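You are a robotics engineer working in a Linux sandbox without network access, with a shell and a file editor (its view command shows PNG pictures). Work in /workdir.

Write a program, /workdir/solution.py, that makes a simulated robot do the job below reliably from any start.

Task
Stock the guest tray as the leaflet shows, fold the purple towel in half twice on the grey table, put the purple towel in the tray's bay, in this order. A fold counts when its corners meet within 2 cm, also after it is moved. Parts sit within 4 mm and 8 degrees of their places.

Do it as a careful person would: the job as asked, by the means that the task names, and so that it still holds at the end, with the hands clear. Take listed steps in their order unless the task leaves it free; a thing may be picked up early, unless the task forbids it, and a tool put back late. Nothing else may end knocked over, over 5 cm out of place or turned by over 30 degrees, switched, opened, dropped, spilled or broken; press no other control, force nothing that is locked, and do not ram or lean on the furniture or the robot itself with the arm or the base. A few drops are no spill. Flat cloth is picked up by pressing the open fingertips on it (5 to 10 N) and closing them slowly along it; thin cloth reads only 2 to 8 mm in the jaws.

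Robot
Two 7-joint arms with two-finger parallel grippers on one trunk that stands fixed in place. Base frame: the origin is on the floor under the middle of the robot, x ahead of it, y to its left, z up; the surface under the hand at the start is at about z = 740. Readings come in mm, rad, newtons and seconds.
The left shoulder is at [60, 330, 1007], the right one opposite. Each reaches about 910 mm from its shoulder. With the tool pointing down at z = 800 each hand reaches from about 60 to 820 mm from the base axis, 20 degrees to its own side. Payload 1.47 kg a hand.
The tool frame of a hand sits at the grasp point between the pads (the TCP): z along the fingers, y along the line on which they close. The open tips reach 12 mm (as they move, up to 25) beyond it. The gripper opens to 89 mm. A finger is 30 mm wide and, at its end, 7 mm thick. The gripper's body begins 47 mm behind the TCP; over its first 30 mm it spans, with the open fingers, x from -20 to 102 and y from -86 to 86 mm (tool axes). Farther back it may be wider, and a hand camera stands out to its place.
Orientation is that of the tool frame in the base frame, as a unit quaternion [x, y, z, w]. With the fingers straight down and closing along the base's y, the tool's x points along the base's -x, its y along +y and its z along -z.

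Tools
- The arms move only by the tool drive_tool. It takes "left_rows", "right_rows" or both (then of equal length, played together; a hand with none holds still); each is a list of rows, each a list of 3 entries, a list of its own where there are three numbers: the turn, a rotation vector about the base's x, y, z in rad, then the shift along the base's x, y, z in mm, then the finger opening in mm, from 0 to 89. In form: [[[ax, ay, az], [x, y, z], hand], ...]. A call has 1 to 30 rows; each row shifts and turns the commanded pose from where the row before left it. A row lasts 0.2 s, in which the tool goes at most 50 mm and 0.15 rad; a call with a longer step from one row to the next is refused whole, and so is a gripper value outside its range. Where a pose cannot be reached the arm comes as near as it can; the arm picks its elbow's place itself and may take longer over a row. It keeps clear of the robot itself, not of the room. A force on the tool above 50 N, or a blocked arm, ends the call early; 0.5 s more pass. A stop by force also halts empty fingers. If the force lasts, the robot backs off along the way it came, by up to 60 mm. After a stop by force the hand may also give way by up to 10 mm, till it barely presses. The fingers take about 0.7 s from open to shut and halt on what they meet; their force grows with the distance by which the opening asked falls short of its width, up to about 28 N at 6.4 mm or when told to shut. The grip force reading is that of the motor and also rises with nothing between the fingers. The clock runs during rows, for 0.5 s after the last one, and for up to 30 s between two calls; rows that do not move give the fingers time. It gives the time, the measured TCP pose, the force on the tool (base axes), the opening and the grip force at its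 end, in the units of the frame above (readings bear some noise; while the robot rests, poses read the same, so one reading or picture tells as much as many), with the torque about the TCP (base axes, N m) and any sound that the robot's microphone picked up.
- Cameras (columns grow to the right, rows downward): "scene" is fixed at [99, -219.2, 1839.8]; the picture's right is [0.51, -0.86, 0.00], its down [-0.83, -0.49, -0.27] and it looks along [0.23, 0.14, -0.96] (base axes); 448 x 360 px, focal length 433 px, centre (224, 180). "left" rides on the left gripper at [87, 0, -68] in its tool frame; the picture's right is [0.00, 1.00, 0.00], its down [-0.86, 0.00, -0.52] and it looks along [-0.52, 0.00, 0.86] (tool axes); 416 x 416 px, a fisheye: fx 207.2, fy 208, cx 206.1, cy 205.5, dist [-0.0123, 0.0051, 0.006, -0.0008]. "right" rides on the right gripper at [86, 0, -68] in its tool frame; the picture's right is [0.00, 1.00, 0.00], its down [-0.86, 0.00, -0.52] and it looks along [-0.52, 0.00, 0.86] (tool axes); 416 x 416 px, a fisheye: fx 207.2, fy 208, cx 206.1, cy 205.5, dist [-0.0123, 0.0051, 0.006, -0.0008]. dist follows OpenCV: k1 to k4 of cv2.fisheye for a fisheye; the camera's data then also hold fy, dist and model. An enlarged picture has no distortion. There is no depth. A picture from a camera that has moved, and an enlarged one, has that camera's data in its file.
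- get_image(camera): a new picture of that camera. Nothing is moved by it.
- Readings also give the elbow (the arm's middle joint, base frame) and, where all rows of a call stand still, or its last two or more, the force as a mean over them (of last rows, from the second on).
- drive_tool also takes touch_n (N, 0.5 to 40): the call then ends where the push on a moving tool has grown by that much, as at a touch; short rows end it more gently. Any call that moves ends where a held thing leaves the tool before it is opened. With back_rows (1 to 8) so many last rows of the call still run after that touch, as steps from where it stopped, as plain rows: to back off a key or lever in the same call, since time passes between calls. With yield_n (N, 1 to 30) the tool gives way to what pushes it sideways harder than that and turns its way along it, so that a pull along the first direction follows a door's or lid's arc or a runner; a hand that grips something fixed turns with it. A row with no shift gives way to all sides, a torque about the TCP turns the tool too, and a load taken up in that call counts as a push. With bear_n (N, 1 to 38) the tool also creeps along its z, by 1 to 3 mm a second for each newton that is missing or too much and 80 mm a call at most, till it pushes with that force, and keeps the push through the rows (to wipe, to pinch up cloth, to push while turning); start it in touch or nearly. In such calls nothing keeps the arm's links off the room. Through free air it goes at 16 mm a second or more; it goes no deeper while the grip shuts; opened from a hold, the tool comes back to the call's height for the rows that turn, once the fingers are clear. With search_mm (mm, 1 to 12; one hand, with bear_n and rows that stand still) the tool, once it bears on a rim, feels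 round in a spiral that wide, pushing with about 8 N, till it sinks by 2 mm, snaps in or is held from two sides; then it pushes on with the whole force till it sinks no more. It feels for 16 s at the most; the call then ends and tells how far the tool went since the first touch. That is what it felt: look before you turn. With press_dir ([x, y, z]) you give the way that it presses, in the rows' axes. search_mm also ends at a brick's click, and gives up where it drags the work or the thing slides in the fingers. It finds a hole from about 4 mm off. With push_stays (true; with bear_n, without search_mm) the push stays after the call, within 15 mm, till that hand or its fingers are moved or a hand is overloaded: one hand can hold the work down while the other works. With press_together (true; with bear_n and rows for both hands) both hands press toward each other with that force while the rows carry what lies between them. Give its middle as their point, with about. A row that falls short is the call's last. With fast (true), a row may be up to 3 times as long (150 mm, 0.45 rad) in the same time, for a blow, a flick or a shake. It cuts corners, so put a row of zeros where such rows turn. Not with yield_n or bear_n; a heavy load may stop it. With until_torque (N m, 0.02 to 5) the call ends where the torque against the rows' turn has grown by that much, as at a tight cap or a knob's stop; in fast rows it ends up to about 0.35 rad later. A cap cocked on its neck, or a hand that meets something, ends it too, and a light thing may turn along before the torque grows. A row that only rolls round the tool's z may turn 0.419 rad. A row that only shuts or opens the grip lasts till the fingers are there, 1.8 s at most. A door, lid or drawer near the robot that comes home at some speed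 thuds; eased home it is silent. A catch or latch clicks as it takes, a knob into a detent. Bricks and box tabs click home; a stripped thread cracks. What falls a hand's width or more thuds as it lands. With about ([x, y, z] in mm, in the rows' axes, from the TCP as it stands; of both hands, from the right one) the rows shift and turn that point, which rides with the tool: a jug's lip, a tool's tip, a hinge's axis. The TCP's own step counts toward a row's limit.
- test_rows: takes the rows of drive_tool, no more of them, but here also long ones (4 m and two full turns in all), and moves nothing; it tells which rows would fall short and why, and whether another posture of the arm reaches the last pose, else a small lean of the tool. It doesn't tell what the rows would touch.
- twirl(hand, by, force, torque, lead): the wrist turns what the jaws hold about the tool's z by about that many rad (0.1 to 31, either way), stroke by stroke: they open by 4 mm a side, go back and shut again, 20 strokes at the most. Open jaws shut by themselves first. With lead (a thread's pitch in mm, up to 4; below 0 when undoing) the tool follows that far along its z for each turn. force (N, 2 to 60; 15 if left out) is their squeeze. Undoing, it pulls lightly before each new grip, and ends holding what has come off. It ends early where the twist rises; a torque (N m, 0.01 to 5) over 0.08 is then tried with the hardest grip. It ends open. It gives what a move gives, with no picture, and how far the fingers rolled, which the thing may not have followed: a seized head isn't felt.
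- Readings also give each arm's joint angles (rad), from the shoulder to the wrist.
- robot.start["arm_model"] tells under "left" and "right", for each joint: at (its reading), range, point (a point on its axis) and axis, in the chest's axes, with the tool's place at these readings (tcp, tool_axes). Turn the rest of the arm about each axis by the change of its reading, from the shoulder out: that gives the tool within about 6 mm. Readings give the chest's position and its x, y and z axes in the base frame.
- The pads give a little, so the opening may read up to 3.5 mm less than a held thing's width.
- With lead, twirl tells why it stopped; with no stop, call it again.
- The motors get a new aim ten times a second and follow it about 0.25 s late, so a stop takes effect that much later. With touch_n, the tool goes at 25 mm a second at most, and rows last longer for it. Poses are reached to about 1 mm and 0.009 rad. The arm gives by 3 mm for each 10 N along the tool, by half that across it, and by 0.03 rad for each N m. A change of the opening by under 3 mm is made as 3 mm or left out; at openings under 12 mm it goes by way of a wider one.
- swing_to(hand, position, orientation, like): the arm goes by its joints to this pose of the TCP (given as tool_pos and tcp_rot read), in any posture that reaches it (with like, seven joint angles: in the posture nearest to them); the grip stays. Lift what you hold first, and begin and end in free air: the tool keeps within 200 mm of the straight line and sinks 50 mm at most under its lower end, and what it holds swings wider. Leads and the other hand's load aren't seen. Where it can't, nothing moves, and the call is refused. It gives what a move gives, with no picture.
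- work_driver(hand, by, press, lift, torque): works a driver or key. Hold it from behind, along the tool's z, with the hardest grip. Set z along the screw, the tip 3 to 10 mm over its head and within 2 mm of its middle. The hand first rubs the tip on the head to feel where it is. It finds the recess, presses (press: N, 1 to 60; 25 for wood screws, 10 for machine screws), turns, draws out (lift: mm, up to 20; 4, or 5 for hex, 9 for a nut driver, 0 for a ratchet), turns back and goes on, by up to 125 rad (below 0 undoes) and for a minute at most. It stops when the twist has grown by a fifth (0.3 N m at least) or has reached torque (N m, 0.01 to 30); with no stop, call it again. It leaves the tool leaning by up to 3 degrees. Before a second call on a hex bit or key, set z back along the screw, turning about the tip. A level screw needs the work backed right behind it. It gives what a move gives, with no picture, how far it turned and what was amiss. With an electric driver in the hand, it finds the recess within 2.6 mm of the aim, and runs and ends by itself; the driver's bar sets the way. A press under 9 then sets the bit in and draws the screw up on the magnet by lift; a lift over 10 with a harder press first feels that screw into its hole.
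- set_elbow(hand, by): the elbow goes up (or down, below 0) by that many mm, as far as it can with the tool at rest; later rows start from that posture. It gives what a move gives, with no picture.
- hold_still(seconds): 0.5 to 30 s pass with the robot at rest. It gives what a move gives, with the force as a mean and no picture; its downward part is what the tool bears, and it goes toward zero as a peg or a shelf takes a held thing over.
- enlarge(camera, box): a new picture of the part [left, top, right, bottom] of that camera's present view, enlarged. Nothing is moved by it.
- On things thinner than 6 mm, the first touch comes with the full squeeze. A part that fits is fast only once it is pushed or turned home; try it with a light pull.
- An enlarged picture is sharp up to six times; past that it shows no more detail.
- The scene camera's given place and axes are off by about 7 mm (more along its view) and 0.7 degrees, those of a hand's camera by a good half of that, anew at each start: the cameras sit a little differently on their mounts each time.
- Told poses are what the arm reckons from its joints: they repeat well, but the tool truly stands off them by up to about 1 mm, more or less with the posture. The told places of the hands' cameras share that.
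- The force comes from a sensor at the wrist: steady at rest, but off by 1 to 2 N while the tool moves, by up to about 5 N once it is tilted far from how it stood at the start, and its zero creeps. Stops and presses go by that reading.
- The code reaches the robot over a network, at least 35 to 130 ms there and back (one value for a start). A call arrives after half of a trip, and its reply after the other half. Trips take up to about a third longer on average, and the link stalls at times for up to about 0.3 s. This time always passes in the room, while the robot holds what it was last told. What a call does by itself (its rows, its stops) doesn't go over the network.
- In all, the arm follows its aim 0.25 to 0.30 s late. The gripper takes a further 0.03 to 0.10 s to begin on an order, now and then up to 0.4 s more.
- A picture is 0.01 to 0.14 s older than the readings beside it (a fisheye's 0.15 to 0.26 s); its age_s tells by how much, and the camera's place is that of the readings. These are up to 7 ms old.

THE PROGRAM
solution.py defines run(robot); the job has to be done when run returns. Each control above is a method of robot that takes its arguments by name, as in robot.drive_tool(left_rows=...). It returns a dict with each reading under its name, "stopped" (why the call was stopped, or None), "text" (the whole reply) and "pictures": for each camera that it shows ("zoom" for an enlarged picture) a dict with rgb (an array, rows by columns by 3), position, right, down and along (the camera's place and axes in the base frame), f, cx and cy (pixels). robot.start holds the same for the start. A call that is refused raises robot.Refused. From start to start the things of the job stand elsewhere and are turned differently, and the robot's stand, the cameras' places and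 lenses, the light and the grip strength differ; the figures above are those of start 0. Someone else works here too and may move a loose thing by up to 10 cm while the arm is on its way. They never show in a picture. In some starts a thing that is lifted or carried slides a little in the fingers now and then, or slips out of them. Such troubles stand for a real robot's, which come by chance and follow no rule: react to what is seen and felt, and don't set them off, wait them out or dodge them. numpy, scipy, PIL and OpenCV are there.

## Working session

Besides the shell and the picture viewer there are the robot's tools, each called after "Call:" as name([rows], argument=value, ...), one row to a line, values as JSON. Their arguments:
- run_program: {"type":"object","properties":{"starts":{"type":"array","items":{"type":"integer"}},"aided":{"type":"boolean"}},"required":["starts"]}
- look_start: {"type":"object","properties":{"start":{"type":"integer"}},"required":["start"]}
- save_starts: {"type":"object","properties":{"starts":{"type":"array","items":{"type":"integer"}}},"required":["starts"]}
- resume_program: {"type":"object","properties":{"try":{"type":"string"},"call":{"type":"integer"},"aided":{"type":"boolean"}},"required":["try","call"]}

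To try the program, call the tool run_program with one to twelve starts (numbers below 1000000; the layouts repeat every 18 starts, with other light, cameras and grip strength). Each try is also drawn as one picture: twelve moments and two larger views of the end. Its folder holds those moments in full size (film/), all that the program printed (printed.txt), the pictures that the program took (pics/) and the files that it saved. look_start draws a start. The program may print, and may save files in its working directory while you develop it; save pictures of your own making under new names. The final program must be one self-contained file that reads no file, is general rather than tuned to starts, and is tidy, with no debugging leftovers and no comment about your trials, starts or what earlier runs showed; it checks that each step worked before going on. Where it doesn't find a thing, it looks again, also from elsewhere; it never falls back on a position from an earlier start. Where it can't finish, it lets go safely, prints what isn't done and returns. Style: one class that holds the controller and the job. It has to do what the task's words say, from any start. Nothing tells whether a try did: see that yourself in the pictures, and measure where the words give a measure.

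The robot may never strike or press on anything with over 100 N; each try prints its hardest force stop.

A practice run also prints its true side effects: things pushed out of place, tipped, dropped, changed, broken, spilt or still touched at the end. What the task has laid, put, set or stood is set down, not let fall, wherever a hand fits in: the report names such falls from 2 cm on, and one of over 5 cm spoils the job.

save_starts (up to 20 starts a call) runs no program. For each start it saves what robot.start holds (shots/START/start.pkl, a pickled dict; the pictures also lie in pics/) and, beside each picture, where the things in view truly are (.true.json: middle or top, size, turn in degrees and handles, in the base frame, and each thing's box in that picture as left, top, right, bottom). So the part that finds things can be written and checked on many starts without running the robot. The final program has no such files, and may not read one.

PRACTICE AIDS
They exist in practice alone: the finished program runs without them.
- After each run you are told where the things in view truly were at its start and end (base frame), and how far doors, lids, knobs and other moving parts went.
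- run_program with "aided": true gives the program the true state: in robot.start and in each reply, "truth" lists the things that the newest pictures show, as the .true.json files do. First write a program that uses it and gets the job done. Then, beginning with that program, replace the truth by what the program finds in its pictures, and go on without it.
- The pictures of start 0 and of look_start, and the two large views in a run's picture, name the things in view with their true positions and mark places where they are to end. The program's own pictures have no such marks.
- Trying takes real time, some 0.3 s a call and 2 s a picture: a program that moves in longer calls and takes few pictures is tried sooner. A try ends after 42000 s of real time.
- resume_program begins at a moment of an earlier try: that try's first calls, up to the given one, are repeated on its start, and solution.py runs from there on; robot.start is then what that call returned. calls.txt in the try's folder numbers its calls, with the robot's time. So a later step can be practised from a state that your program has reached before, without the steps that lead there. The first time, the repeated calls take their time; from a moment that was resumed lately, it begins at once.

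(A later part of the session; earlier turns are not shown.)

```bash
cd /workdir && sed -n 1,340p src/f_job.py
```

```text
# --------------------------------------------------------------------------------------------- job

class GuestTrayJob:
    """Controls the robot and does the job. A step that goes wrong raises RuntimeError."""

    def __init__(self, robot):
        self.robot = robot
        self.reading = dict(robot.start)
        self.openings = dict.fromkeys(HANDS, 89.0)
        self.cameras = {hand: SimpleNamespace(correction=np.eye(4), grey=None, lens=None) for hand in HANDS}
        self.things = {}
        self.seats = {}
        self.seated = set()
        self.brink = None
        self.load = None
        self.slides = dict.fromkeys(THICKNESS, 0)
        self.troubles = (RuntimeError, robot.Refused)

    def work(self):
        steps = [("look over the table", self.prepare), ("stock the tray", self.stock_tray),
                 ("fold the towel", self.fold_towel), ("put the towel in the bay", self.stow_towel)]
        try:
            while steps:
                steps[0][1]()
                steps.pop(0)
        except self.troubles as trouble:
            print(f"Not done: {', '.join(name for name, _ in steps)} ({trouble}).")
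        for hand in HANDS:
            try:
                self.let_go(hand)
                self.park(hand)
            except self.troubles as trouble:
                print(f"The {hand} hand is not parked ({trouble}).")

    # ------------------------------------------------------------------------------------- moving

    def pose(self, hand):
        return frame(self.reading[hand + "_tool_pos"], Rotation.from_quat(self.reading[hand + "_tcp_rot"]).as_matrix())

    def width(self, hand):
        return self.reading[hand + "_gripper_width"]

    def is_at(self, hand, pose, slack=4):
        now = self.pose(hand)
        return np.linalg.norm((now - pose)[:3, 3]) < slack and np.linalg.norm(turn_between(now, pose)) < slack / 80

    def is_tucked(self):
        """Whether the left elbow leans inward, away from the wall beside it, or will as the arm draws back."""
        arm = turn(UP * bearing("left", self.pose("left")[:3, 3]))
        return ((self.reading["left_elbow"] - SHOULDERS["left"]) @ arm[:, 1] < -45
                or self.reading["left_joint angles"][1] > 0 and self.reading["left_joint angles"][2] > 0.6)

    def rows(self, paths, opening=None, step=45, swing=0.14):
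        """Rows that lead the tools together through their lists of poses."""
        rows, last = {hand: [] for hand in paths}, {hand: self.pose(hand) for hand in paths}
        for index, poses in enumerate(zip(*paths.values())):
            moves = [(turn_between(last[hand], pose), (pose - last[hand])[:3, 3]) for hand, pose in zip(paths, poses)]
            count = 1 + int((np.linalg.norm(moves, axis=2) / [swing, step]).max())
            for hand, pose, move in zip(paths, poses, moves):
                grip = self.openings[hand] if opening is None else opening[index] if np.ndim(opening) else opening
                rows[hand] += [[*(np.array(move) / count).tolist(), float(grip)]] * count
                last[hand] = pose
        return rows

    def drive(self, paths, opening=None, step=45, awaited="as much as was asked", **options):
        """Play paths; tells whether an awaited stop, such as a touch, ended them."""
        rows = self.rows(paths, opening, step)
        for first in range(0, len(next(iter(rows.values()))), 30):
            chunks = {hand: each[first:first + 30] for hand, each in rows.items()}
            self.reading = self.robot.drive_tool(**{hand + "_rows": each for hand, each in chunks.items()}, **options)
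            self.openings.update({hand: each[-1][2] for hand, each in chunks.items()})
            if self.reading["stopped"]:
                if awaited in self.reading["stopped"]:
                    return True
                raise RuntimeError(self.reading["stopped"])
        return False

    def set_grip(self, hand, opening):
        self.drive({hand: [self.pose(hand)] * 2}, opening)

    def swing(self, hand, pose):
        """Go to a pose in free air by the joints, into the arm's handiest posture."""
        side, tuck = (1, 0.8) if hand == "left" else (-1, 0.4)
        stretch = np.clip((np.linalg.norm((backed(pose, 250)[:3, 3] - SHOULDERS[hand])[:2]) - 360) / 200, 0, 1.3)
        like = np.array([-side * bearing(hand, pose[:3, 3]) - tuck, 1.2 * stretch - 0.4, tuck, 2.3 - 0.9 * stretch,
                         0.15 - 0.6 * stretch, 1.2, side * posture(hand, pose)[1]])
        self.reading = self.robot.swing_to(hand=hand, position=pose[:3, 3].tolist(), like=like.tolist(),
                                           orientation=Rotation.from_matrix(pose[:3, :3]).as_quat().tolist())
        if self.reading["stopped"]:
            raise RuntimeError(self.reading["stopped"])

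    def travel(self, hand, end, opening=None, slack=4):
        """Go to a pose, passing over everything unless it is close by."""
        load = self.load if self.load and self.load.hand == hand else None
        if hand == "left" and not self.is_tucked():
            self.drive({hand: [shifted(raised(self.pose(hand), load), UP * 30)]}, opening)
            self.swing(hand, self.pose(hand))
        path = [end] if self.is_at(hand, end, 25) else route(hand, self.pose(hand), end, load)
        self.drive({hand: path[:-1] + [shifted(end, UP * 6), end, end]}, opening)
        if not self.is_at(hand, end, slack):
            self.drive({hand: [raised(self.pose(hand), load)]})
            self.swing(hand, shifted(raised(end, load), UP * 50))
            self.drive({hand: [end, end]})
        if not self.is_at(hand, end, slack):
            raise RuntimeError(f"the {hand} arm falls short")

    def station(self, x, y, angle, z):
        """A pose above the table, with room left between the arm and the wall."""
        limit = self.things["walls"].pose[1, 3] - 130 if "walls" in self.things else 300
        return pointing_down((x, min(y, limit), z), np.radians(angle))

    def park(self, hand):
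        pose = self.station(*PARKING[hand], 1040)
        if not self.is_at(hand, pose, 30):
            self.travel(hand, pose, 89)

    def use(self, hand):
        """Get the other hand out of this one's way."""
        self.park(HANDS[hand == "left"])

    def let_go(self, hand):
        """Set down what a hand still holds, open it and lift it clear."""
        if self.openings[hand] < self.width(hand) - 2:
            pose = self.pose(hand)
            self.drive({hand: [shifted(pose, UP * min(0, TABLE + 27 - pose[2, 3]))]}, step=3, touch_n=3)
            self.set_grip(hand, min(89, self.width(hand) + 12))
        if self.load and self.load.hand == hand:
            name, below, self.load = self.load.name, self.pose(hand) @ self.load.hold, None
            if name in PARTS:
                self.things[name].pose = levelled(name, below, self.others(name))
        self.drive({hand: [raised(self.pose(hand))]}, step=25)

    def can_do(self, plan, poses, margin=0):
        """Whether the arm reaches some poses in turn and keeps off the leaflet, the walls and the other hand."""
        path, last = [], self.pose(plan.hand)
        for pose in poses:
            path, last = path + route(plan.hand, last, pose, plan), pose
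        points = np.concatenate([np.r_[outward(pose, gripper_points(50)), forearm_points(pose)] for pose in path])
        rows = self.rows({plan.hand: path}, step=999, swing=9)[plan.hand]
        other = self.pose(HANDS[plan.hand == "left"])
        return (gaps(points, [self.things["leaflet"], self.things["walls"]]).min() > -margin
                and np.linalg.norm((points - other[:3, 3])[:, :2], axis=1).min() > 70 - margin
                and "every row is in reach" in self.robot.test_rows(**{plan.hand + "_rows": rows})["text"])

    # ------------------------------------------------------------------------------------ looking

    def look(self, hand, thing=None, margin=15):
        """A wide view from a hand, or one enlarged round a thing."""
        camera, tool = self.cameras[hand], self.pose(hand)
        if thing is None:
            reply = self.robot.get_image(camera=hand)
        else:
            pixels = project(SimpleNamespace(**{**vars(camera.lens), "tool": tool}),
                             outward(thing.pose, box_corners(thing.shape.half + [margin, margin, 0])))
            half = np.clip(np.ptp(pixels, axis=0).max() / 2, 36, 150)
            middle = np.clip((pixels.min(0) + pixels.max(0)) / 2, half, len(camera.lens.room) - half)
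            reply = self.robot.enlarge(camera=hand, box=[int(edge) for edge in (*(middle - half), *(middle + half))])
        view = make_view(next(iter(reply["pictures"].values())), camera, tool, self.width(hand))
        camera.lens = camera.lens or view
        if self.load and self.load.name == "bundle":
            view.room *= cv2.dilate(colour_map(view, "towel"), np.ones((9, 9))) < 0.5
        return view

    def others(self, name):
        return [thing for thing in self.things.values() if thing.name != name]

    def note(self, thing):
        """Take note of where a thing is; what sits in the tray goes with it, or is struck off if it has left."""
        if thing.name == "tray" and self.seated:
            move = thing.pose @ inverse(self.things["tray"].pose)
            for name in self.seated:
                self.things[name].pose = move @ self.things[name].pose
        if thing.name in self.seated and (misfit(thing.name, thing.pose, self.seat(thing.name)) > PLAY[thing.name]).any():
            self.seated.remove(thing.name)
        self.things[thing.name] = thing

    def survey(self):
        """Wide views of the whole table, by hand."""
        views = {hand: [] for hand in HANDS}
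        for hand in HANDS:
            self.travel(hand, self.station(*SURVEY[hand][0], 935), 89)
        for stations in zip(*SURVEY.values()):
            ends = [self.station(*station, 935) for station in stations]
            self.drive({hand: glide(hand, self.pose(hand), end, 3) + [end] for hand, end in zip(HANDS, ends)}, 89)
            for hand in HANDS:
                views[hand].append(self.look(hand))
        return views

    def look_around(self, hand, place, close=()):
        """Wide views of a place from three sides, and enlarged ones of some things."""
        offset = place[:2] - SHOULDERS[hand][:2]
        x, y = SHOULDERS[hand][:2] + unit(offset) * np.clip(np.linalg.norm(offset), 300, 600)
        views = []
        for swivel in np.array([80, 0, -80]) * (1 if posture(hand, self.pose(hand))[1] > 0 else -1):
            pose = self.station(min(x, 500), y, np.degrees(heading(offset)) + swivel, 950)
            self.travel(hand, raised(pose, self.load), None if self.load else 89, 50)
            views += [self.look(hand, thing) for thing in (None, *close)]
        return views

    def search(self, name, hand):
        """Find a thing again: round where it was, and if that leaves doubt all over the table."""
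        pose, others = self.things[name].pose, self.others(name)
        hints = [pose, self.seat(name)] if name in self.seats else [pose]
        if not self.load and abs(pose[1, 3] - 20) > 130:
            hand = "left" if pose[1, 3] > 0 else "right"
        self.use(hand)
        thing = find(name, self.look_around(hand, pose[:3, 3]), (pose[:2, 3], 170), others, hints)
        if thing.rating < PLAIN and not self.load:
            thing = best_of([thing, find(name, sum(self.survey().values(), []), TABLE_ZONE, others, hints)])
        if thing.rating < SURE:
            raise RuntimeError(f"the {name} is not to be seen")
        self.note(thing)

    def prepare(self):
        """Bring the arms into a handy posture, true the cameras and find everything."""
        self.swing("right", pointing_down((400, -380, 1000), 0))
        self.swing("left", pointing_down((400, 290, 1000), -np.pi / 2))
        self.note(find_walls([self.look("left")]))
        views = self.survey()
        for hand in HANDS:
            calibrate_on_fingers(views[hand])
        everywhere = views["left"] + views["right"]
        self.note(find_walls(views["left"]))
        for name in ("tray", *ROUND, "soap", "dish", "rack", "board"):
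            hand, zone = ("right", TRAY_ZONE) if name == "tray" else ("left", PARTS_ZONE)
            thing = find(name, views[hand], zone, self.others(name))
            if thing.rating < SURE:
                thing = best_of([thing, find(name, everywhere, TABLE_ZONE, self.others(name))])
            self.note(thing)
            if thing.rating < SURE:
                self.search(name, hand)
            if name == "tray":
                self.note(find_leaflet(everywhere, self.things["tray"]))
        for hand, names in (("right", ["tray"]), ("left", [*ROUND, "soap", "rack"])):
            fit([self.things[name] for name in names], views[hand], list(self.things.values()), (2, 1.5, 1),
                LEVEL_DOUBT if hand == "right" else FREE_DOUBT, camera=self.cameras[hand])
        self.brink = find_brink(everywhere)
        self.seats = find_seats(self.things["tray"], views["right"])
        self.note(find_towel(everywhere, 6) or make_thing("towel", frame([*TABLE_ZONE[0], TABLE])))
        for name in PARTS:
            thing = refit_resting(name, self.things[name].pose, views["left"], self.others(name))
            if thing.rating > SURE:
                self.note(thing)

    # ----------------------------------------------------------------------------------- stocking

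    def stock_tray(self):
        for _ in range(3):
            for name in PARTS:
                self.stock(name)
            self.inspect()
            if self.seated == set(PARTS):
                return
        raise RuntimeError(f"out of place: {', '.join(set(PARTS) - self.seated)}")

    def stock(self, name):
        """Bring a part into its seat, by way of a free spot where the right hand can't do it at once."""
        last, hand, moving, lost = "it does not sit right", "right", name, False
        for _ in range(10):
            try:
                if lost:
                    self.let_go(hand)
                    self.search(moving, hand)
                if name in self.seated:
                    return
                moving, lost = name, False
                plan = self.plan(name, True) or self.plan_room(name)
                hand, moving = plan.hand, plan.name
                if self.pick(plan):
                    if not (plan.direct and self.put(True)):
                        self.put(False)
                    self.check(hand, moving)
            except self.troubles as trouble:
                if lost and "not to be seen" in str(last):
                    raise
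                last, lost = trouble, True
        if lost or name not in self.seated:
            raise RuntimeError(f"the {name} is not in its place: {last}")

    def inspect(self):
        """Look at the stocked tray from three sides, strike off what has left its seat and give the views."""
        self.use("right")
        views = self.look_around("right", self.things["tray"].pose[:3, 3], [self.things["soap"]])
        tray = refit("tray", self.things["tray"].pose, views, self.others("tray"))
        if tray.rating > SURE:
            self.note(tray)
        else:
            self.search("tray", "right")
        for name in ("soap", *ROUND):
            thing = refit_expected(name, self.seat(name), views, self.others(name), [np.eye(4)])
            if thing.rating < SURE or (misfit(name, thing.pose, self.seat(name)) > 1.4 * PLAY[name]).any():
                self.search(name, "right")
        return views

    def seat(self, name):
        return self.things["tray"].pose @ self.seats[name]

    def plan(self, name, to_seat, shunned=()):
        """The best way to take a part and to set it down in its seat or at a free spot, or None."""
        others, shunned = self.others(name), [*shunned, (self.things[name].pose, 50)]
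        takes = [take for hand in HANDS for take in takings(hand, self.things[name], others)[:10]]
        plans = [plan for take in takes if to_seat and take.hand == "right"
                 for plan in placings(take, self.seat(name), others, True)[:2]]
        spots = free_spots(self.things[name], others, shunned)
        for spot in spots or [None]:
            if spot is not None:
                plans += [plan for take in takes for plan in placings(take, spot, others, False)[:1]]
            for plan in sorted(plans, key=lambda plan: plan.cost)[:20]:
                self.use(plan.hand)
                if self.can_do(plan, [plan.take, plan.put]):
                    plan.spots = spots
                    return plan
            plans = []
        return None

    def plan_room(self, name):
        """A plan to move away a loose part that keeps the hands from another."""
        thing = self.things[name]
        apart = {other: np.linalg.norm((self.things[other].pose - thing.pose)[:2, 3])
                 for other in set(PARTS) - self.seated - {name}}
        for other in sorted(apart, key=apart.get):
            plan = apart[other] < 140 and self.plan(other, False, [(thing.pose, 150)])
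            if plan:
                return plan
        raise RuntimeError("no way to take it")

    def pick(self, plan):
        """Take a part after a close look; tells whether it still lay as the plan supposed."""
        hand, name = plan.hand, plan.name
        self.travel(hand, shifted(backed(plan.take, 20), UP * 40), plan.width + plan.slack)
        before = self.things[name]
        thing = refit_resting(name, before.pose, [self.look(hand, before)], self.others(name))
        if thing.rating < SURE:
            raise RuntimeError(f"the {name} is gone")
        self.note(thing)
        take = nearest_turn(name, thing.pose, before.pose) @ inverse(plan.hold)
        if (misfit(name, thing.pose, before.pose) > (6, 6, 0.14)).any():
            return False
```

```bash
cd /workdir && sed -n 341,670p src/f_job.py
```

```text
        self.drive({hand: [shifted(backed(take, 20), UP * 20)]})
        if self.drive({hand: [backed(take, 20), take]}, step=4, touch_n=5) and not self.is_at(hand, take):
            raise RuntimeError(f"the fingers met something at the {name}")
        self.set_grip(hand, plan.width - 10)
        if abs(self.width(hand) - plan.width + 1) > 4:
            raise RuntimeError(f"the {name} is not between the fingers")
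        self.load, self.seated = plan, self.seated - {name}
        self.drive({hand: [shifted(self.pose(hand), UP * 25)]}, step=12)
        return True

    def measure_load(self, with_tray):
        """See how the held part sits in the fingers and, from the same place, where the tray is."""
        load, tool = self.load, self.pose(self.load.hand)
        guess = make_thing(load.name, tool @ load.hold)
        views = [self.look(load.hand, guess, 25)]
        slides = [tool @ frame(UP * down, turn([0, pitch, 0])) @ inverse(tool)
                  for down, pitch in ((0, 0), (7, 0), (3, 0.2), (3, -0.2))]
        thing = refit_expected(load.name, guess.pose, views, self.others(load.name), slides,
                               doubt=(5, 0.6, 5, 0.02, 0.2, 0.02), axes=tool[:3, :3])
        if thing.rating < SURE:
            raise RuntimeError(f"the {load.name} does not show in the hand")
        self.note(thing)
        load.hold = inverse(tool) @ thing.pose
        if with_tray:
            self.measure_tray(load.hand, "deck", views)

    def measure_tray(self, hand, outline, views, plain=0.5):
        """See from here where the tray is; if that is in doubt, look from elsewhere too."""
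        here, views = self.pose(hand), views + [self.look(hand)]
        seen = refit(outline, self.things["tray"].pose, views, self.others("tray"))
        if seen.rating < plain:
            self.search("tray", hand)
            self.travel(hand, here)
            seen = refit(outline, self.things["tray"].pose, views, self.others("tray"))
        if seen.rating > SURE:
            self.note(SimpleNamespace(**{**vars(self.things["tray"]), "pose": seen.pose, "rating": seen.rating}))

    def put(self, direct):
        """Lower the held part into its seat, or else at a free spot; tells whether it went down."""
        load, name, hand = self.load, self.load.name, self.load.hand
        entry = 18 if direct and name in ("rack", *ROUND) else 6
        for _ in range(6):
            load.take, others = self.pose(hand), self.others(name)
            places = [self.seat(name)] if direct else load.spots
            plan = next((plan for place in places for plan in placings(load, place, others, direct)[:6]
                         if self.can_do(plan, [plan.put], 12)), None)
            if not plan:
                break
            self.travel(hand, shifted(plan.put, UP * (entry + 14)))
            self.measure_load(direct)
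            goal = nearest_turn(name, self.seat(name) if direct else plan.goal, self.things[name].pose)
            sideways, _, angle = misfit(name, self.things[name].pose, goal)
            if sideways < 5 and angle < 0.12 and self.lower(goal, entry, direct):
                return True
        if not direct:
            raise RuntimeError(f"no room to set the {name} down")
        return False

    def lower(self, goal, entry, direct):
        """Line the held part up over a goal, lower it until it touches and let go if it is down."""
        load, hand = self.load, self.load.hand
        put = goal @ inverse(load.hold)
        tips = outward(put, gripper_points(round(load.width)))[:, 2].min()
        drop = max(0, TABLE + TIP_FLOOR.get(load.name, 0) * direct - tips)
        above = shifted(put, UP * (entry + 5))
        for _ in range(2):
            if not self.is_at(hand, above, 0.8):
                self.drive({hand: [above, above]}, step=10)
        below = shifted(put, UP * (drop or -2 - 4 * (not direct)))
        limit = put[2, 3] + drop + (3 if direct and load.name == "dish" else 7)
        self.drive({hand: [below]}, step=1.5, touch_n=3.5)
        if direct and load.name in ("dish", *ROUND):
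            if self.pose(hand)[2, 3] > limit:
                self.drive({hand: [shifted(below, -UP * 2)]}, step=1, touch_n=9)
            if self.pose(hand)[2, 3] > limit:
                self.feel(hand)
        if self.pose(hand)[2, 3] > limit:
            self.drive({hand: [above]}, step=10)
            return False
        self.set_grip(hand, load.width + load.slack / 2)
        self.load, self.things[load.name].pose = None, goal
        self.seated |= {load.name} if direct else set()
        self.drive({hand: [backed(self.pose(hand), 20), shifted(backed(self.pose(hand), 20), UP * 40)]}, step=15)
        return True

    def feel(self, hand):
        """Feel round for the hole on whose rim the held part bears."""
        self.reading = self.robot.drive_tool(**{hand + "_rows": self.rows({hand: [self.pose(hand)] * 2})[hand]},
                                             bear_n=8, search_mm=3, press_dir=[0, 0, -1])

    def check(self, hand, name):
        """Look at a part that was set down, and at the tray if it is to sit there."""
        self.set_grip(hand, 89)
        views = [self.look(hand, self.things[name], 25)]
        if name in self.seated:
            self.measure_tray(hand, "deck", views)
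        pose = self.things[name].pose
        tilts = [pose @ frame(UP * 4, turn(lean)) @ inverse(pose)
                 for lean in ([0, 0, 0], [0.2, 0, 0], [-0.2, 0, 0], [0, 0.15, 0], [0, -0.15, 0])]
        thing = refit_expected(name, pose, views, self.others(name), tilts)
        if thing.rating < SURE:
            raise RuntimeError(f"the {name} is not where it was set down")
        self.note(thing)

    # -------------------------------------------------------------------------------------- towel

    def look_at_towel(self):
        """Find the towel from both sides, and tell how many times it is folded."""
        for _ in range(3):
            pose = self.things["towel"].pose
            x, y = np.clip(pose[:2, 3], (340, -250), (500, 200))
            for hand, side in sorted(zip(HANDS, (1, -1)), key=lambda pair: pair[1] * (self.pose(pair[0])[1, 3] - y)):
                self.travel(hand, self.station(x, y + 105 * side, 90 * side, 935), 89, 30)
            views = [self.look(hand) for hand in HANDS]
            towel = find_towel(views, 5) or find_towel(sum(self.survey().values(), []), 5)
            if not towel:
                raise RuntimeError("the towel is not to be seen")
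            shares = towel.size / (2 * SHAPES["towel"].half[:2])
            folds = int((shares < 0.75).sum())
            towel = find_towel(views, 5 + 4 * folds) or towel
            for near, view in enumerate(views):
                side = find_towel([view], 5 + 4 * folds)
                if side and np.linalg.norm(side.corners[near] - towel.corners[near]) < 18:
                    towel.corners[near] = side.corners[near]
            if folds:
                # Its white stripe may lie along the crease, so the middle is reckoned from the near edge.
                towel.pose[:2, 3] = (towel.corners[:2].mean(0) + towel.pose[:3, 0] * SHAPES["towel"].half[0] / 2)[:2]
            self.note(towel)
            if np.linalg.norm((towel.pose - pose)[:2, 3]) < 40:
                break
        return folds

    def fold_towel(self):
        last = "it does not lie right"
        for _ in range(12):
            try:
                folds = self.look_at_towel()
                if folds == 2:
                    return
                (self.fold_left if folds else self.fold_near)()
            except self.troubles as trouble:
                last = trouble
                for hand in HANDS:
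                    self.let_go(hand)
        raise RuntimeError(f"the towel is not folded: {last}")

    def slide_towel(self, spot, layers):
        """Press lightly on the towel and slide it to a spot with more room, if there is one; tells whether it did."""
        towel, others, opening = self.things["towel"], self.others("towel"), 50 if layers == 1 else 0
        if spot is None or self.slides[layers] >= 3:
            return False
        self.slides[layers] += 1
        way = inward(towel.pose, spot[:3, 3])[:2]
        lead = way / max(15, np.abs(way).max()) * (towel.size / 2 - 60)
        point = outward(towel.pose, [*lead, min(THICKNESS[layers], 22) + fingertip(opening)])
        move = spot @ inverse(towel.pose)
        options = [(hand, pointing_down(point, yaw)) for hand in HANDS for yaw in np.arange(4) * np.pi / 2]
        hand, start = min(options, key=lambda option: 3 * (layers > 1 and option[0] == "left") + sum(
            strain(option[0], pose) + crowding(pose, opening, others) for pose in (option[1], move @ option[1])))
        self.use(hand)
        self.travel(hand, start, opening)
        self.drive({hand: [start] * 5 + [move @ start] * 2}, step=8, bear_n=4)
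        self.drive({hand: [shifted(self.pose(hand), UP * 40)]}, step=20)
        towel.pose = spot
        return True

    def make_room(self, tool, opening, layers):
        """Slide the folded towel if the right hand lacks room at a pose on it; tells whether it did."""
        return self.slide_towel(room_spot(self.things["towel"], tool, opening, self.others("towel"), self.brink), layers)

    def fingertip_place(self, hand, direction):
        """Where the fingertip is that is foremost along a direction."""
        pose, width = self.pose(hand), self.width(hand)
        return outward(pose, [0, np.sign(pose[:3, 1] @ direction) * width / 2, fingertip(width)])

    def pinch(self, grips, direction, opening, lean, layers):
        """Press on the towel with one finger, and sweep a ridge up against it with the other, along a direction.

        grips gives for each hand the first finger's place and its camera's side.
        """
        openings = [opening] * 7 + closing(opening, SQUEEZE[layers])
        paths = {hand: [pinching(at_height(place, THICKNESS[layers]), direction, side, lean, max(each, 8))
                        for each in openings] for hand, (place, side) in grips.items()}
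        self.approach({hand: path[0] for hand, path in paths.items()}, opening, layers)
        self.drive(paths, openings, bear_n=7)
        for hand in grips:
            while self.openings[hand] and self.reading[hand + "_grip_force"] < 1.2 * layers:
                self.set_grip(hand, self.openings[hand] - 3.5 if self.openings[hand] > 16 else 0)
        self.check_hold(grips, layers)

    def scoop(self, hand, place, direction, side):
        """Press on the folded towel with one finger, and sweep its corners up with the other along the table."""
        opening = CARRY["opening"]
        start = pinching(at_height(place, THICKNESS[4]), direction, side, 0.12, opening)
        self.approach({hand: start}, opening, 4)
        self.drive({hand: [start] * 10}, bear_n=CARRY["bear"], push_stays=True)
        tip = self.fingertip_place(hand, direction)
        openings = [opening] * 4 + closing(opening, 0)
        leans = np.arcsin(np.clip(tip[2] - TABLE - CARRY["over"], 8, 20) / np.maximum(openings, CARRY["until"]))
        self.drive({hand: [pinching(tip, direction, side, lean, max(each, 8)) for lean, each in zip(leans, openings)]},
                   openings, bear_n=CARRY["bear"])
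        self.check_hold([hand], 4)

    def approach(self, poses, opening, layers):
        """Bring the open fingers down to the towel, and see that it still lies where it did."""
        for hand, pose in poses.items():
            self.travel(hand, shifted(pose, UP * 50), opening)
        self.drive({hand: [pose] * 2 for hand, pose in poses.items()}, step=20)
        views = [self.look(hand) for hand in poses]
        if towel_misfit(self.things["towel"], views, THICKNESS[layers] + 5) > {1: 160, 2: 100, 4: 300}[layers]:
            raise RuntimeError("the towel has moved")

    def check_hold(self, hands, layers):
        if min(self.width(hand) for hand in hands) < HELD[layers]:
            raise RuntimeError("the towel is not between the fingers")

    def release(self, sides, direction, lean, opening, floor, comb=28):
        """Open the jaws back from their foremost fingers, above a floor, and comb the held edge over with those."""
        paths = {}
        openings = np.arange(opening, max(self.width(hand) for hand in sides) + 3, -5.5)[::-1]
        for hand, side in sides.items():
            tip = self.fingertip_place(hand, direction)
            paths[hand] = [pinching([*tip[:2], max(tip[2], TABLE + floor + (each + 7) * np.sin(lean))],
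                                    direction, side, lean, each) for each in openings]
        if self.drive(paths, openings, awaited="left the tool"):
            self.drive({hand: path[-1:] * 3 for hand, path in paths.items()}, opening, step=15)
        self.drive({hand: [shifted(path[-1], UP * up - direction * comb) for up in (2, 90)]
                    for hand, path in paths.items()}, step=20)

    def turn_over(self, ends, direction, leans, rise):
        """Lead the pinched edge in an arc to where each hand's end and camera's side are given."""
        paths = {}
        for hand, (end, side) in ends.items():
            start = backed(self.pose(hand), -fingertip(0))[:3, 3]
            paths[hand] = [pinching(start + (end - start) * (1 - np.cos(angle)) / 2 + UP * rise * np.sin(angle),
                                    direction, side, np.interp(angle, (0, np.pi), leans))
                           for angle in np.linspace(0, np.pi, 11)[1:]]
        # The last stretch is a call of its own, so that the elbows can make way for it.
        for stretch in (slice(8), slice(8, None)):
            self.drive({hand: path[stretch] for hand, path in paths.items()}, step=30)

    def fold_near(self):
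        """Lay the far edge on the near one with both hands, unless room has to be made for that first."""
        towel = self.things["towel"]
        if self.slide_towel(towel_spot(towel, self.others("towel"), self.brink), 1):
            return
        near_left, near_right, far_right, far_left = towel.corners
        ahead, left = towel.pose[:3, 0], towel.pose[:3, 1]
        self.pinch({"left": (far_left - 25 * left - 35 * ahead, -1),
                    "right": (far_right + 25 * left - 35 * ahead, 1)}, -ahead, 45, 0, 1)
        self.turn_over({"left": (at_height(near_left - (25 - FOLD["shift"] + FOLD["narrow"]) * left + 43 * ahead, 17), -1),
                        "right": (at_height(near_right + (25 + FOLD["shift"] + FOLD["narrow"]) * left + 43 * ahead, 17), 1)}, -ahead, (0, -0.1), 95)
        self.check_hold(HANDS, 1)
        self.release({"left": 1, "right": -1}, ahead, 0.1, 47, 7)
        towel.pose = shifted(towel.pose, -ahead * towel.size[0] / 4)

    def fold_left(self):
        """Lay the right edge on the left one, unless room has to be made for that first."""
        towel, hand = self.things["towel"], "right"
        near_left, near_right = towel.corners[:2]
        left = unit(near_left - near_right)
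        ahead = np.cross(left, UP)
        place = near_right + 75 * ahead + FOLD["reach"] * left
        if self.make_room(pinching(at_height(place, 6), left, -1, 0.1, 60), 60, 2):
            return
        self.use(hand)
        self.pinch({hand: (place, -1)}, left, FOLD["reach"] + 10, 0.1, 2)
        end = near_left + (75 + FOLD["ahead"]) * ahead - (FOLD["reach"] - FOLD["more"]) * left
        self.turn_over({hand: (at_height(end, 30), -1)}, left, (0.1, -0.3), 70)
        self.check_hold([hand], 2)
        self.release({hand: 1}, -left, 0.3, 68, 14)
        towel.pose = shifted(towel.pose, left * 62)

    def stow_towel(self):
        last = "it does not lie in the bay"
        for _ in range(3):
            try:
                self.carry_towel()
            except self.troubles as trouble:
                last = trouble
                self.let_go("right")
            towel = find_towel(self.inspect(), 22)
            off = np.abs(inward(self.things["tray"].pose, towel.pose[:3, 3]) - BAY)[:2] if towel else np.inf
            if np.all(off < (45, 55)):
                self.note(towel)
                return self.stock_tray() if self.seated != set(PARTS) else None
            if np.all(off < 110):
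                break
            self.fold_towel()
        raise RuntimeError(f"the towel is not stowed: {last}")

    def carry_towel(self):
        """Scoop up the folded towel by its four corners, and trail it into the bay."""
        hand, others = "right", [thing for thing in self.others("towel") if thing.name != "tray"]
        while True:
            towel = self.things["towel"]
            place, direction = towel.corners[0] + towel.pose[:3, :3] @ SCOOP, towel.pose[:3, :3] @ DIAGONAL
            if not self.make_room(pinching(at_height(place, 12), direction, -1, 0.12, 79), 79, 4):
                break
            self.look_at_towel()

        def cost(side, way):
            path, _ = laying(self.things["tray"].pose, side, way)
            poses = [pinching(at_height(place, 30), direction, side, CARRY["lean"]), *path]
            # Its spine should not hang over the bottles.
            return sum(strain(hand, pose) / 3 + crowding(pose, 55, others) for pose in poses) + 0.5 * way

        side, way = min(product((-1, 1), repeat=2), key=lambda option: cost(*option))
        self.use(hand)
        self.scoop(hand, place, direction, side)
        self.load = SimpleNamespace(name="bundle", hand=hand, hold=frame(UP * 100))
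        self.drive({hand: [shifted(self.pose(hand), direction * out + UP * up) for out, up in LIFTING]}, step=20)
        self.travel(hand, raised(laying(self.things["tray"].pose, side, way)[0][0], self.load))
        self.check_hold([hand], 4)
        self.measure_tray(hand, "tray", [], 0.42)
        path, direction = laying(self.things["tray"].pose, side, way)
        self.travel(hand, raised(path[0], self.load))
        self.drive({hand: path + path[-1:]}, step=15)
        self.load = None
        self.release({hand: side}, direction, 0.15, 55, 13, 0)


def run(robot):
    GuestTrayJob(robot).work()
```

```bash
cd /workdir && cat dev/debug.py; ls runs | tail -15; ls runs/061_start3; cat runs/061_start3/out.txt | tail -90 | cut -c1-260
```

```text
# ---- dev only
import pickle, time, traceback, builtins
def log(*a):
    with open('out.txt','a') as f: builtins.print(*a,file=f)
np.set_printoptions(precision=1,suppress=True,linewidth=200)
NAMES={'dish':'white soap dish','rack':'bamboo soap rack','soap':'orange guest soap','mug':'blue tooth mug','green':'green guest bottle','pink':'pink guest bottle','yellow':'yellow guest bottle','tray':'bamboo guest tray','board':'toiletries board','towel':'purple towel','leaflet':'guest tray leaflet'}
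def fk(m,q):
    P=np.array(m['point'],float); A=np.array(m['axis'],float)
    for i in range(7):
        r=turn(A[i]*(q[i]-m['at'][i])); P[i+1:]=(P[i+1:]-P[i])@r.T+P[i]; A[i+1:]=A[i+1:]@r.T
    return P,A
class Spy:
    elbow=wrist=0
    def __init__(s,robot): s.r=robot; s.start=robot.start; s.Refused=robot.Refused; s.calls=0; s.truth={}; s.pics=0
    def __getattr__(s,k):
        def call(**a):
            s.calls+=1; r=getattr(s.r,k)(**a); s.last=r
            if k in('get_image','enlarge'):
                T=r.get('truth') or []; T=T['things'] if isinstance(T,dict) else T
                s.truth={t['name']:t for t in T} if k=='get_image' and a['camera']=='scene' else {**s.truth,**{t['name']:t for t in T}}
            if 'left_joint angles' in r and 'arm_model' in s.start:
                P,A=fk(s.start['arm_model']['left'],r['left_joint angles']); e=max((P[3]+150*A[3])[1],0); w=(P[5]+120*A[5])[1]
                s.elbow=max(s.elbow,e); s.wrist=max(s.wrist,w)
            if r.get('stopped'): log('      stop:',r['stopped'][:70])
            if k=='test_rows' and 'every row' not in r['text']: log('      test:',r['text'][:150])
            if 'sound' in r and r['sound']: log('      sound:',r['sound'])
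            return r
        return call
class Debug(GuestTrayJob):
    depth=0
    def look(s,hand,*a,**k):
        v=super().look(hand,*a,**k); r=s.robot
        pickle.dump(dict(n=r.pics,hand=hand,picture=next(iter(r.last['pictures'].values())),tool=v.tool,width=s.width(hand),correction=v.camera.correction.copy(),grey=v.camera.grey,
                         things={n:t.pose for n,t in s.things.items()},truth=dict(r.truth),clock=s.reading['clock']),open('views.pkl','ab'))
        r.pics+=1; return v
    def note(s,t):
        super().note(t); s.tell(t)
    def tell(s,t):
        T=s.robot.truth.get(NAMES.get(t.name)); e=''
        if T and t.name=='towel': e='size %s '%t.size+('err %s'%(t.corners-T['own_corners'])[:,:2].round().astype(int).tolist() if t.size[0]>260 else 'c0 err %s '%(t.corners[0]-T['own_corners'][0])[:2]+s.stack())
        elif T and t.name=='leaflet': e='err %s'%(t.pose[:2,3]-T['centre'][:2]+[96.5,0])
        elif T: e='err %s tilt %.0f/%s yaw %.1f'%((t.pose[:3,3]-T['centre'])[:3 if t.name in PARTS else 2],np.degrees(np.arccos(min(1,t.pose[2,2]))),T['tilt'],(np.degrees(heading(t.pose[:3,0]))-T['yaw']+90)%180-90 if t.name not in ROUND else 0)
        log('    pic%d %s %s yaw %.0f r%.2f'%(s.robot.pics-1,t.name,t.pose[:3,3],np.degrees(heading(t.pose[:3,0])),t.rating),e)
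        pickle.dump(dict(n=s.robot.pics-1,name=t.name,pose=t.pose),open('notes.pkl','ab'))
    def stack(s):
        T=s.robot.truth.get('purple towel')
        if not T: return ''
        c=np.array(T['own_corners']); m=np.array(T['centre']); g=m-c.mean(0); sp=np.linalg.norm((c[:,None]-c[None])[...,:2],axis=2).max()
        an=heading(g)+np.arctan2(61,86) if sp<100 else heading(c[0]-c[1])-np.pi/2; L=(c-c[0])@turn(UP*an)
        if sp>100: return 'HALF left %s right %s top %d'%((L[3]-L[0]).round(),(L[2]-L[1]).round(),T['top_z']-740)
        out=' '.join('%3d,%3d,%2d'%(*L[i,:2],c[i,2]-740) for i in(0,3,2,1))+' top %d SPREAD %.0f at %s %.0fdeg'%(T['top_z']-740,sp,c[0,:2],np.degrees(an))
        tr=s.things['tray'].pose
        if abs(inward(tr,m)[:2]).max()<140: out+=' BAY mid %s c0 %s turn %.0f'%(inward(tr,m).round(),inward(tr,c[0]).round(),np.degrees(wrap(an-heading(tr[:3,0])-np.pi/2)))
        return out
    def check_hold(s,hands,n):
        log('    hold',[(s.width(h),s.reading[h+'_grip_force'],round(s.pose(h)[2,3])) for h in hands]); super().check_hold(hands,n)
    def peek(s,tag,h='right'):
        s.look(h); T=s.robot.truth['purple towel']; tr=s.things['towel'].pose; t=inward(tr,backed(s.pose(h),-25)[:3,3]); c=inward(tr,T['own_corners'])[[0,3,2,1]]
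        log('    PEEK %-7s w%4.1f tips %4d%4d%4d |'%(tag,s.width(h),*t),' |'.join('%4d%4d%4d'%tuple(x.round()) for x in c),'| mid',inward(tr,T['centre']).round(),'top %d'%(T['top_z']-740))
    def pinch(s,grips,*a):
        super().pinch(grips,*a)
    def scoop(s,h,place,u,side):
        s.peek('before'); log('   scoop side',side); d=s.drive
        def dr(p,*a,**k):
            r=d(p,*a,**k)
            if 'bear_n' in k: log('    BEAR first %.1f second %.1f lean %.2f'%(s.fingertip_place(h,u)[2]-740,s.fingertip_place(h,-u)[2]-740,np.linalg.norm(posture(h,s.pose(h))[0])),s.reading[h+'_ft_force'],s.reading[h+'_grip_force'])
            return r
        s.drive=dr
        try: super().scoop(h,place,u,side)
        finally: del s.drive
        s.peek('pinched')
    def final(s):
        s.travel('right',s.station(*np.clip(s.things['tray'].pose[:2,3],(340,-520),(480,0)),0,935),89); s.look('right'); log('FINAL',s.stack())
    def slide_towel(s,spot,n):
        if spot is not None: log('    SLIDE',n,(spot-s.things['towel'].pose)[:2,3])
        return super().slide_towel(spot,n)
    def release(s,sides,*a):
        if len(a)==5: s.bpeek('down'); log('   side',sides)
        super().release(sides,*a)
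        if len(a)==5: s.bpeek('free')
    def quick(s):
        T=s.robot.start['truth']; T={t['name']:t for t in (T['things'] if isinstance(T,dict) else T)}
        s.swing("right", pointing_down((400, -380, 1000), 0)); s.swing("left", pointing_down((400, 290, 1000), -np.pi / 2)); s.note(find_walls([s.look("left")]))
        views=s.survey(); T.update(s.robot.truth)
        for h in HANDS: calibrate_on_fingers(views[h])
        for n in('tray','board'): s.things[n]=make_thing(n,frame([*T[NAMES[n]]['centre'][:2],TABLE],turn(UP*np.radians(T[NAMES[n]]['yaw']))))
        for n in ROUND: s.things[n]=make_thing(n,frame(T[NAMES[n]]['centre'])) if T[NAMES[n]]['centre'][2]>775 else make_thing(n,frame([500,900,700]))
        s.things['leaflet']=make_thing('leaflet',frame(np.r_[T[NAMES['leaflet']]['centre'][:2],TABLE]-[96.5,0,0])); s.brink=T['grey table']['top'][0]-415
        fit([s.things['tray']],views['right'],[],(3,2,1.5,1),LEVEL_DOUBT,camera=s.cameras['right'])
        R={n:s.things.pop(n) for n in ROUND}; s.note(find_towel(views['left']+views['right'],6)); s.fold_towel(); s.things.update(R); s.carry_towel()
    def stock_tray(s):
        if not CFG.get('towel'): super().stock_tray()
    def lower(s,goal,entry,direct):
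        if direct and CFG.get('offset') and s.load.name in('dish',*ROUND) and s.load.name not in CFG: CFG[s.load.name]=1; goal=shifted(goal,goal[:3,1]*CFG['offset'])
        return super().lower(goal,entry,direct)
    def feel(s,h):
        p=s.pose(h); super().feel(h); log('    FEEL',(s.pose(h)-p)[:3,3],s.reading['stopped'],s.reading['text'][:300].replace('\n',' '))
    def measure_tray(s,h,*a):
        if s.load and s.load.name=='bundle': s.bpeek('hang')
        super().measure_tray(h,*a)
    def inspect(s):
        if CFG.get('towel'): s.seated=set(PARTS); return s.look_around('right',s.things['tray'].pose[:3,3])
        v=super().inspect()
        for n in('soap',*ROUND):
            t=refit_expected(n,s.seat(n),v,s.others(n),[np.eye(4)]); log('    inspect',n,'r%.2f'%t.rating,misfit(n,t.pose,s.seat(n))*[1,1,57.3])
        return v
    def prepare(s):
        super().prepare()
        for n in('tray','board'): s.tell(s.things[n])
        for h in HANDS: log('   cam',h,s.cameras[h].correction[:3,3],1e3*Rotation.from_matrix(s.cameras[h].correction[:3,:3]).as_rotvec())
    def plan(s,*a):
        p=super().plan(*a)
        if p: log('   plan',p.name,p.hand,'direct' if p.direct else p.goal[:3,3],'cost %.1f w%.0f/%.0f'%(p.cost,p.width,p.slack),'lean/swivel',np.array([[np.linalg.norm(posture(p.hand,q)[0]),posture(p.hand,q)[1]] for q in(p.take,p.put)]).ravel())
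        return p
    def set_grip(s,h,o):
        super().set_grip(h,o); log('    grip %.0f -> %.1f %.0fN'%(o,s.width(h),s.reading[h+'_grip_force']),s.pose(h)[:3,3],'F',s.reading[h+'_ft_force'])
    def measure_load(s,*a):
        old=s.load.hold; super().measure_load(*a)
        log('    hold change',(s.load.hold-old)[:3,3],np.degrees(turn_between(old,s.load.hold)))
    def drive(s,paths,*a,**k):
        r=super().drive(paths,*a,**k)
        if 'touch_n' in k or k.get('step')==10:
            for h,p in paths.items(): log('    ','touch' if 'touch_n' in k else 'servo',r,(s.pose(h)-p[-1])[:3,3],1e3*turn_between(p[-1],s.pose(h)),'F',s.reading[h+'_ft_force'])
        return r
    def check(s,h,n):
        super().check(h,n); log('    misfit',misfit(n,s.things[n].pose,s.seat(n))*[1,1,57.3],n in s.seated)
def bpeek(s,tag):
    h='right'; s.look(h); T=s.robot.truth['purple towel']; tr=s.things['tray'].pose@frame(BAY,turn(UP*np.pi/2)); c=inward(tr,T['own_corners'])[[0,3,2,1]]
    if c[0,1]*0+(c[:,0].mean()-inward(tr,T['centre'])[0])>0 and not hasattr(s,'flip'): s.flip=True
    s.flip=getattr(s,'flip',False)
    if s.flip: tr=tr@frame(rotation=turn(UP*np.pi)); c=inward(tr,T['own_corners'])[[0,3,2,1]]
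    t=inward(tr,backed(s.pose(h),-fingertip(s.width(h)))[:3,3]); sp=np.linalg.norm((c[:,None]-c[None])[...,:2],axis=2).max()
    log('    PEEK %-7s w%4.1f F%5.1f tips %4d%4d%4d |'%(tag,s.width(h),s.reading[h+'_ft_force'][2],*t),' |'.join('%4d%4d%4d'%tuple(x.round()) for x in c),'| mid',inward(tr,T['centre']).round(),'top %d S%.0f'%(T['top_z']-747,sp))
Debug.bpeek=bpeek

def traced(name):
    f=getattr(Debug,name)
    def g(s,*a,**k):
        log('%s%s %s [t%.0f c%d cpu%.0f]'%(' '*s.depth,name,' '.join(str(x) for x in a if isinstance(x,(str,bool,int))),s.reading['clock'],s.robot.calls,time.process_time())); s.depth+=1
        try: return f(s,*a,**k)
        except Exception as e:
            if not hasattr(e,'told'): e.told=1; log('  !! TROUBLE',repr(e)[:200])
            raise
        finally: s.depth-=1
    setattr(Debug,name,g)
for name in 'prepare stock pick put search let_go swing feel fold_towel stow_towel arrange_towel inspect fold_near fold_left carry_towel pinch release look_at_towel'.split():
    if hasattr(Debug,name): traced(name)
CFG={}
_tm=towel_misfit
def towel_misfit(*a):
    r=_tm(*a); log('    stretch %.0f'%r); return r
def run(robot):
    if 'state' not in CFG: CFG.update(CFGS.get(round(float(robot.start['pictures']['scene']['position'][0]+robot.start['pictures']['scene']['position'][1]),1),{}))
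    CARRY.update(CFG.get('carry',{})); SQUEEZE[2]=CFG.get('squeeze',SQUEEZE[2]); FOLD.update(CFG.get('fold',{})); log('CFG',{k:v for k,v in CFG.items() if k!='state'})
    job=Debug(Spy(robot))
    try:
        if 'state' in CFG:
            import base64; S=pickle.loads(base64.b64decode(CFG['state'])); job.things={n:make_thing(n,p) for n,p in S['things'].items()}; job.brink=S['brink']
            for h in HANDS: job.cameras[h].correction,job.cameras[h].grey=S[h]
            job.seats={n:inverse(S['things']['tray'])@S['things'][n] for n in PARTS if n in S['things']}; job.seated=set(job.seats)
            for name in CFG['steps']: getattr(job,name)()
        elif CFG.get('towel'): job.quick()
        else: job.work()
    except Exception: log(traceback.format_exc()); builtins.print('CRASH')
    log('END t%.0f calls %d pics %d cpu %.0f'%(job.reading['clock'],job.robot.calls,job.robot.pics,time.process_time()),'left bulges %.0f %.0f'%(job.robot.elbow,job.robot.wrist))
059_start35
059_start8
060_start0
061_start0
061_start11
061_start14
061_start15
061_start17
061_start2
061_start3
061_start4
061_start6
061_start7
061_start8
061_start9
calls.txt
film
film.png
notes.pkl
out.txt
pics
printed.txt
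solution.py
views.pkl
 let_go left [t537 c295 cpu105]
 let_go right [t537 c296 cpu105]
 look_at_towel  [t538 c297 cpu105]
    pic83 towel [318.8   3.2 740. ] yaw 2 r0.96 size [144.4 251.7] c0 err [2.8 6.5] HALF left [ 6.  8. 10.] right [-5. 13. 10.] top 16
 fold_left  [t543 c301 cpu105]
      stop: stopped in row 12 (left hand): the arm was blocked (forearm on somethi
  !! TROUBLE RuntimeError('stopped in row 12 (left hand): the arm was blocked (forearm on something outside); the commanded pose is now the measured one')
 let_go left [t547 c302 cpu106]
 let_go right [t548 c303 cpu106]
 look_at_towel  [t549 c304 cpu106]
    pic85 towel [319.    3.2 740. ] yaw 2 r0.96 size [144.4 251.4] c0 err [2.8 6.6] HALF left [ 6.  8. 10.] right [-5. 13. 10.] top 16
 fold_left  [t553 c308 cpu106]
      stop: stopped in row 13 (left hand): the arm was blocked (forearm on somethi
  !! TROUBLE RuntimeError('stopped in row 13 (left hand): the arm was blocked (forearm on something outside); the commanded pose is now the measured one')
 let_go left [t557 c309 cpu106]
 let_go right [t558 c310 cpu106]
 look_at_towel  [t559 c311 cpu106]
    pic87 towel [318.8   3.  740. ] yaw 2 r0.96 size [144.1 253.1] c0 err [2.8 6.7] HALF left [ 6.  8. 10.] right [-5. 13. 10.] top 16
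 fold_left  [t563 c315 cpu107]
      stop: stopped in row 13 (left hand): the arm was blocked (forearm on somethi
  !! TROUBLE RuntimeError('stopped in row 13 (left hand): the arm was blocked (forearm on something outside); the commanded pose is now the measured one')
 let_go left [t567 c316 cpu107]
 let_go right [t568 c317 cpu107]
 look_at_towel  [t569 c318 cpu107]
    pic89 towel [319.4   3.1 740. ] yaw 2 r0.96 size [144.2 253.3] c0 err [3.9 6.5] HALF left [ 6.  8. 10.] right [-5. 13. 10.] top 16
 fold_left  [t573 c322 cpu107]
      stop: stopped in row 12 (left hand): the arm was blocked (forearm on somethi
  !! TROUBLE RuntimeError('stopped in row 12 (left hand): the arm was blocked (forearm on something outside); the commanded pose is now the measured one')
 let_go left [t578 c323 cpu108]
 let_go right [t579 c324 cpu108]
 look_at_towel  [t580 c325 cpu108]
    pic91 towel [319.3   3.4 740. ] yaw 2 r0.96 size [144.6 251.5] c0 err [3.9 6.6] HALF left [ 6.  8. 10.] right [-5. 13. 10.] top 16
 fold_left  [t584 c329 cpu108]
  pinch 60 2 [t588 c330 cpu109]
    stretch 0
    hold [(8.0, 25.9, 772)]
    hold [(7.2, 24.1, 794)]
  release 68 14 [t603 c336 cpu109]
 look_at_towel  [t608 c338 cpu109]
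    pic94 towel [314.9  66.6 740. ] yaw 1 r0.92 size [176.  133.4] c0 err [ 3.6 12.7]   0,  0, 3   4,  7, 7   7, 13,13   9,  1,27 top 34 SPREAD 16 at [224. 118.] 2deg
stow_towel  [t615 c342 cpu109]
 carry_towel  [t615 c342 cpu109]
    SLIDE 4 [ 48.3 -12.9]
  look_at_towel  [t631 c346 cpu109]
    pic96 towel [364.5  57.  740. ] yaw 1 r0.94 size [172.2 131.7] c0 err [ 6.5 13.5]   0,  0, 3   4,  7, 7   7, 13,13  10,  1,27 top 33 SPREAD 16 at [271. 107.] 2deg
      stop: stopped in row 13 (left hand): the arm was blocked (forearm on somethi
  !! TROUBLE RuntimeError('stopped in row 13 (left hand): the arm was blocked (forearm on something outside); the commanded pose is now the measured one')
 let_go right [t645 c351 cpu110]
 inspect  [t646 c352 cpu110]
    pic102 tray [ 409.5 -400.1  740. ] yaw 61 r0.75 err [-0.5 -0.1] tilt 0/0 yaw -0.2
    inspect soap r0.67 [2.4 0.5 1.3]
    inspect yellow r0.76 [1.3 0.2 1.2]
    inspect pink r0.72 [0.7 0.7 0.2]
    inspect green r0.75 [1.  0.2 0.9]
    inspect mug r0.74 [1.  0.2 0.7]
 fold_towel  [t656 c361 cpu113]
  look_at_towel  [t656 c361 cpu113]
    pic104 towel [364.6  56.7 740. ] yaw 1 r0.93 size [174.4 131.8] c0 err [ 6.5 13.5]   0,  0, 3   4,  7, 7   7, 13,13  10,  1,27 top 33 SPREAD 16 at [271. 107.] 2deg
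 carry_towel  [t669 c365 cpu114]
      stop: stopped in row 13 (left hand): the arm was blocked (forearm on somethi
  !! TROUBLE RuntimeError('stopped in row 13 (left hand): the arm was blocked (forearm on something outside); the commanded pose is now the measured one')
 let_go right [t673 c366 cpu114]
 inspect  [t674 c367 cpu114]
    pic110 tray [ 409.6 -400.1  740. ] yaw 61 r0.75 err [-0.4 -0.1] tilt 0/0 yaw -0.2
    inspect soap r0.66 [2.5 0.7 1.6]
    inspect yellow r0.76 [1.1 0.  0.9]
    inspect pink r0.70 [0.7 0.4 0.2]
    inspect green r0.75 [0.8 0.1 0.5]
    inspect mug r0.73 [1.1 0.9 1. ]
 fold_towel  [t684 c376 cpu117]
  look_at_towel  [t684 c376 cpu117]
    pic112 towel [364.6  56.1 740. ] yaw 1 r0.92 size [176.1 132.2] c0 err [ 6.5 13.5]   0,  0, 3   4,  7, 7   7, 13,13  10,  1,27 top 33 SPREAD 16 at [271. 107.] 2deg
 carry_towel  [t696 c380 cpu118]
      stop: stopped in row 13 (left hand): the arm was blocked (forearm on somethi
  !! TROUBLE RuntimeError('stopped in row 13 (left hand): the arm was blocked (forearm on something outside); the commanded pose is now the measured one')
 let_go right [t702 c381 cpu118]
 inspect  [t703 c382 cpu118]
    pic118 tray [ 409.5 -400.1  740. ] yaw 61 r0.76 err [-0.5 -0.1] tilt 0/0 yaw -0.2
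    inspect soap r0.63 [2.4 0.2 1.3]
    inspect yellow r0.77 [1.2 0.2 1.3]
    inspect pink r0.71 [0.5 0.2 0.3]
    inspect green r0.75 [0.8 0.5 0.9]
    inspect mug r0.73 [1.1 0.5 1. ]
 fold_towel  [t713 c391 cpu121]
  look_at_towel  [t713 c391 cpu121]
    pic120 towel [364.5  56.8 740. ] yaw 1 r0.94 size [172.3 132. ] c0 err [ 6.5 13.5]   0,  0, 3   4,  7, 7   7, 13,13  10,  1,27 top 33 SPREAD 16 at [271. 107.] 2deg
  !! TROUBLE RuntimeError('the towel is not stowed: stopped in row 13 (left hand): the arm was blocked (forearm on something outside); the commanded pose is now the measured one')
let_go left [t726 c395 cpu122]
let_go right [t730 c397 cpu122]
END t735 calls 399 pics 121 cpu 122 left bulges 657 619
```

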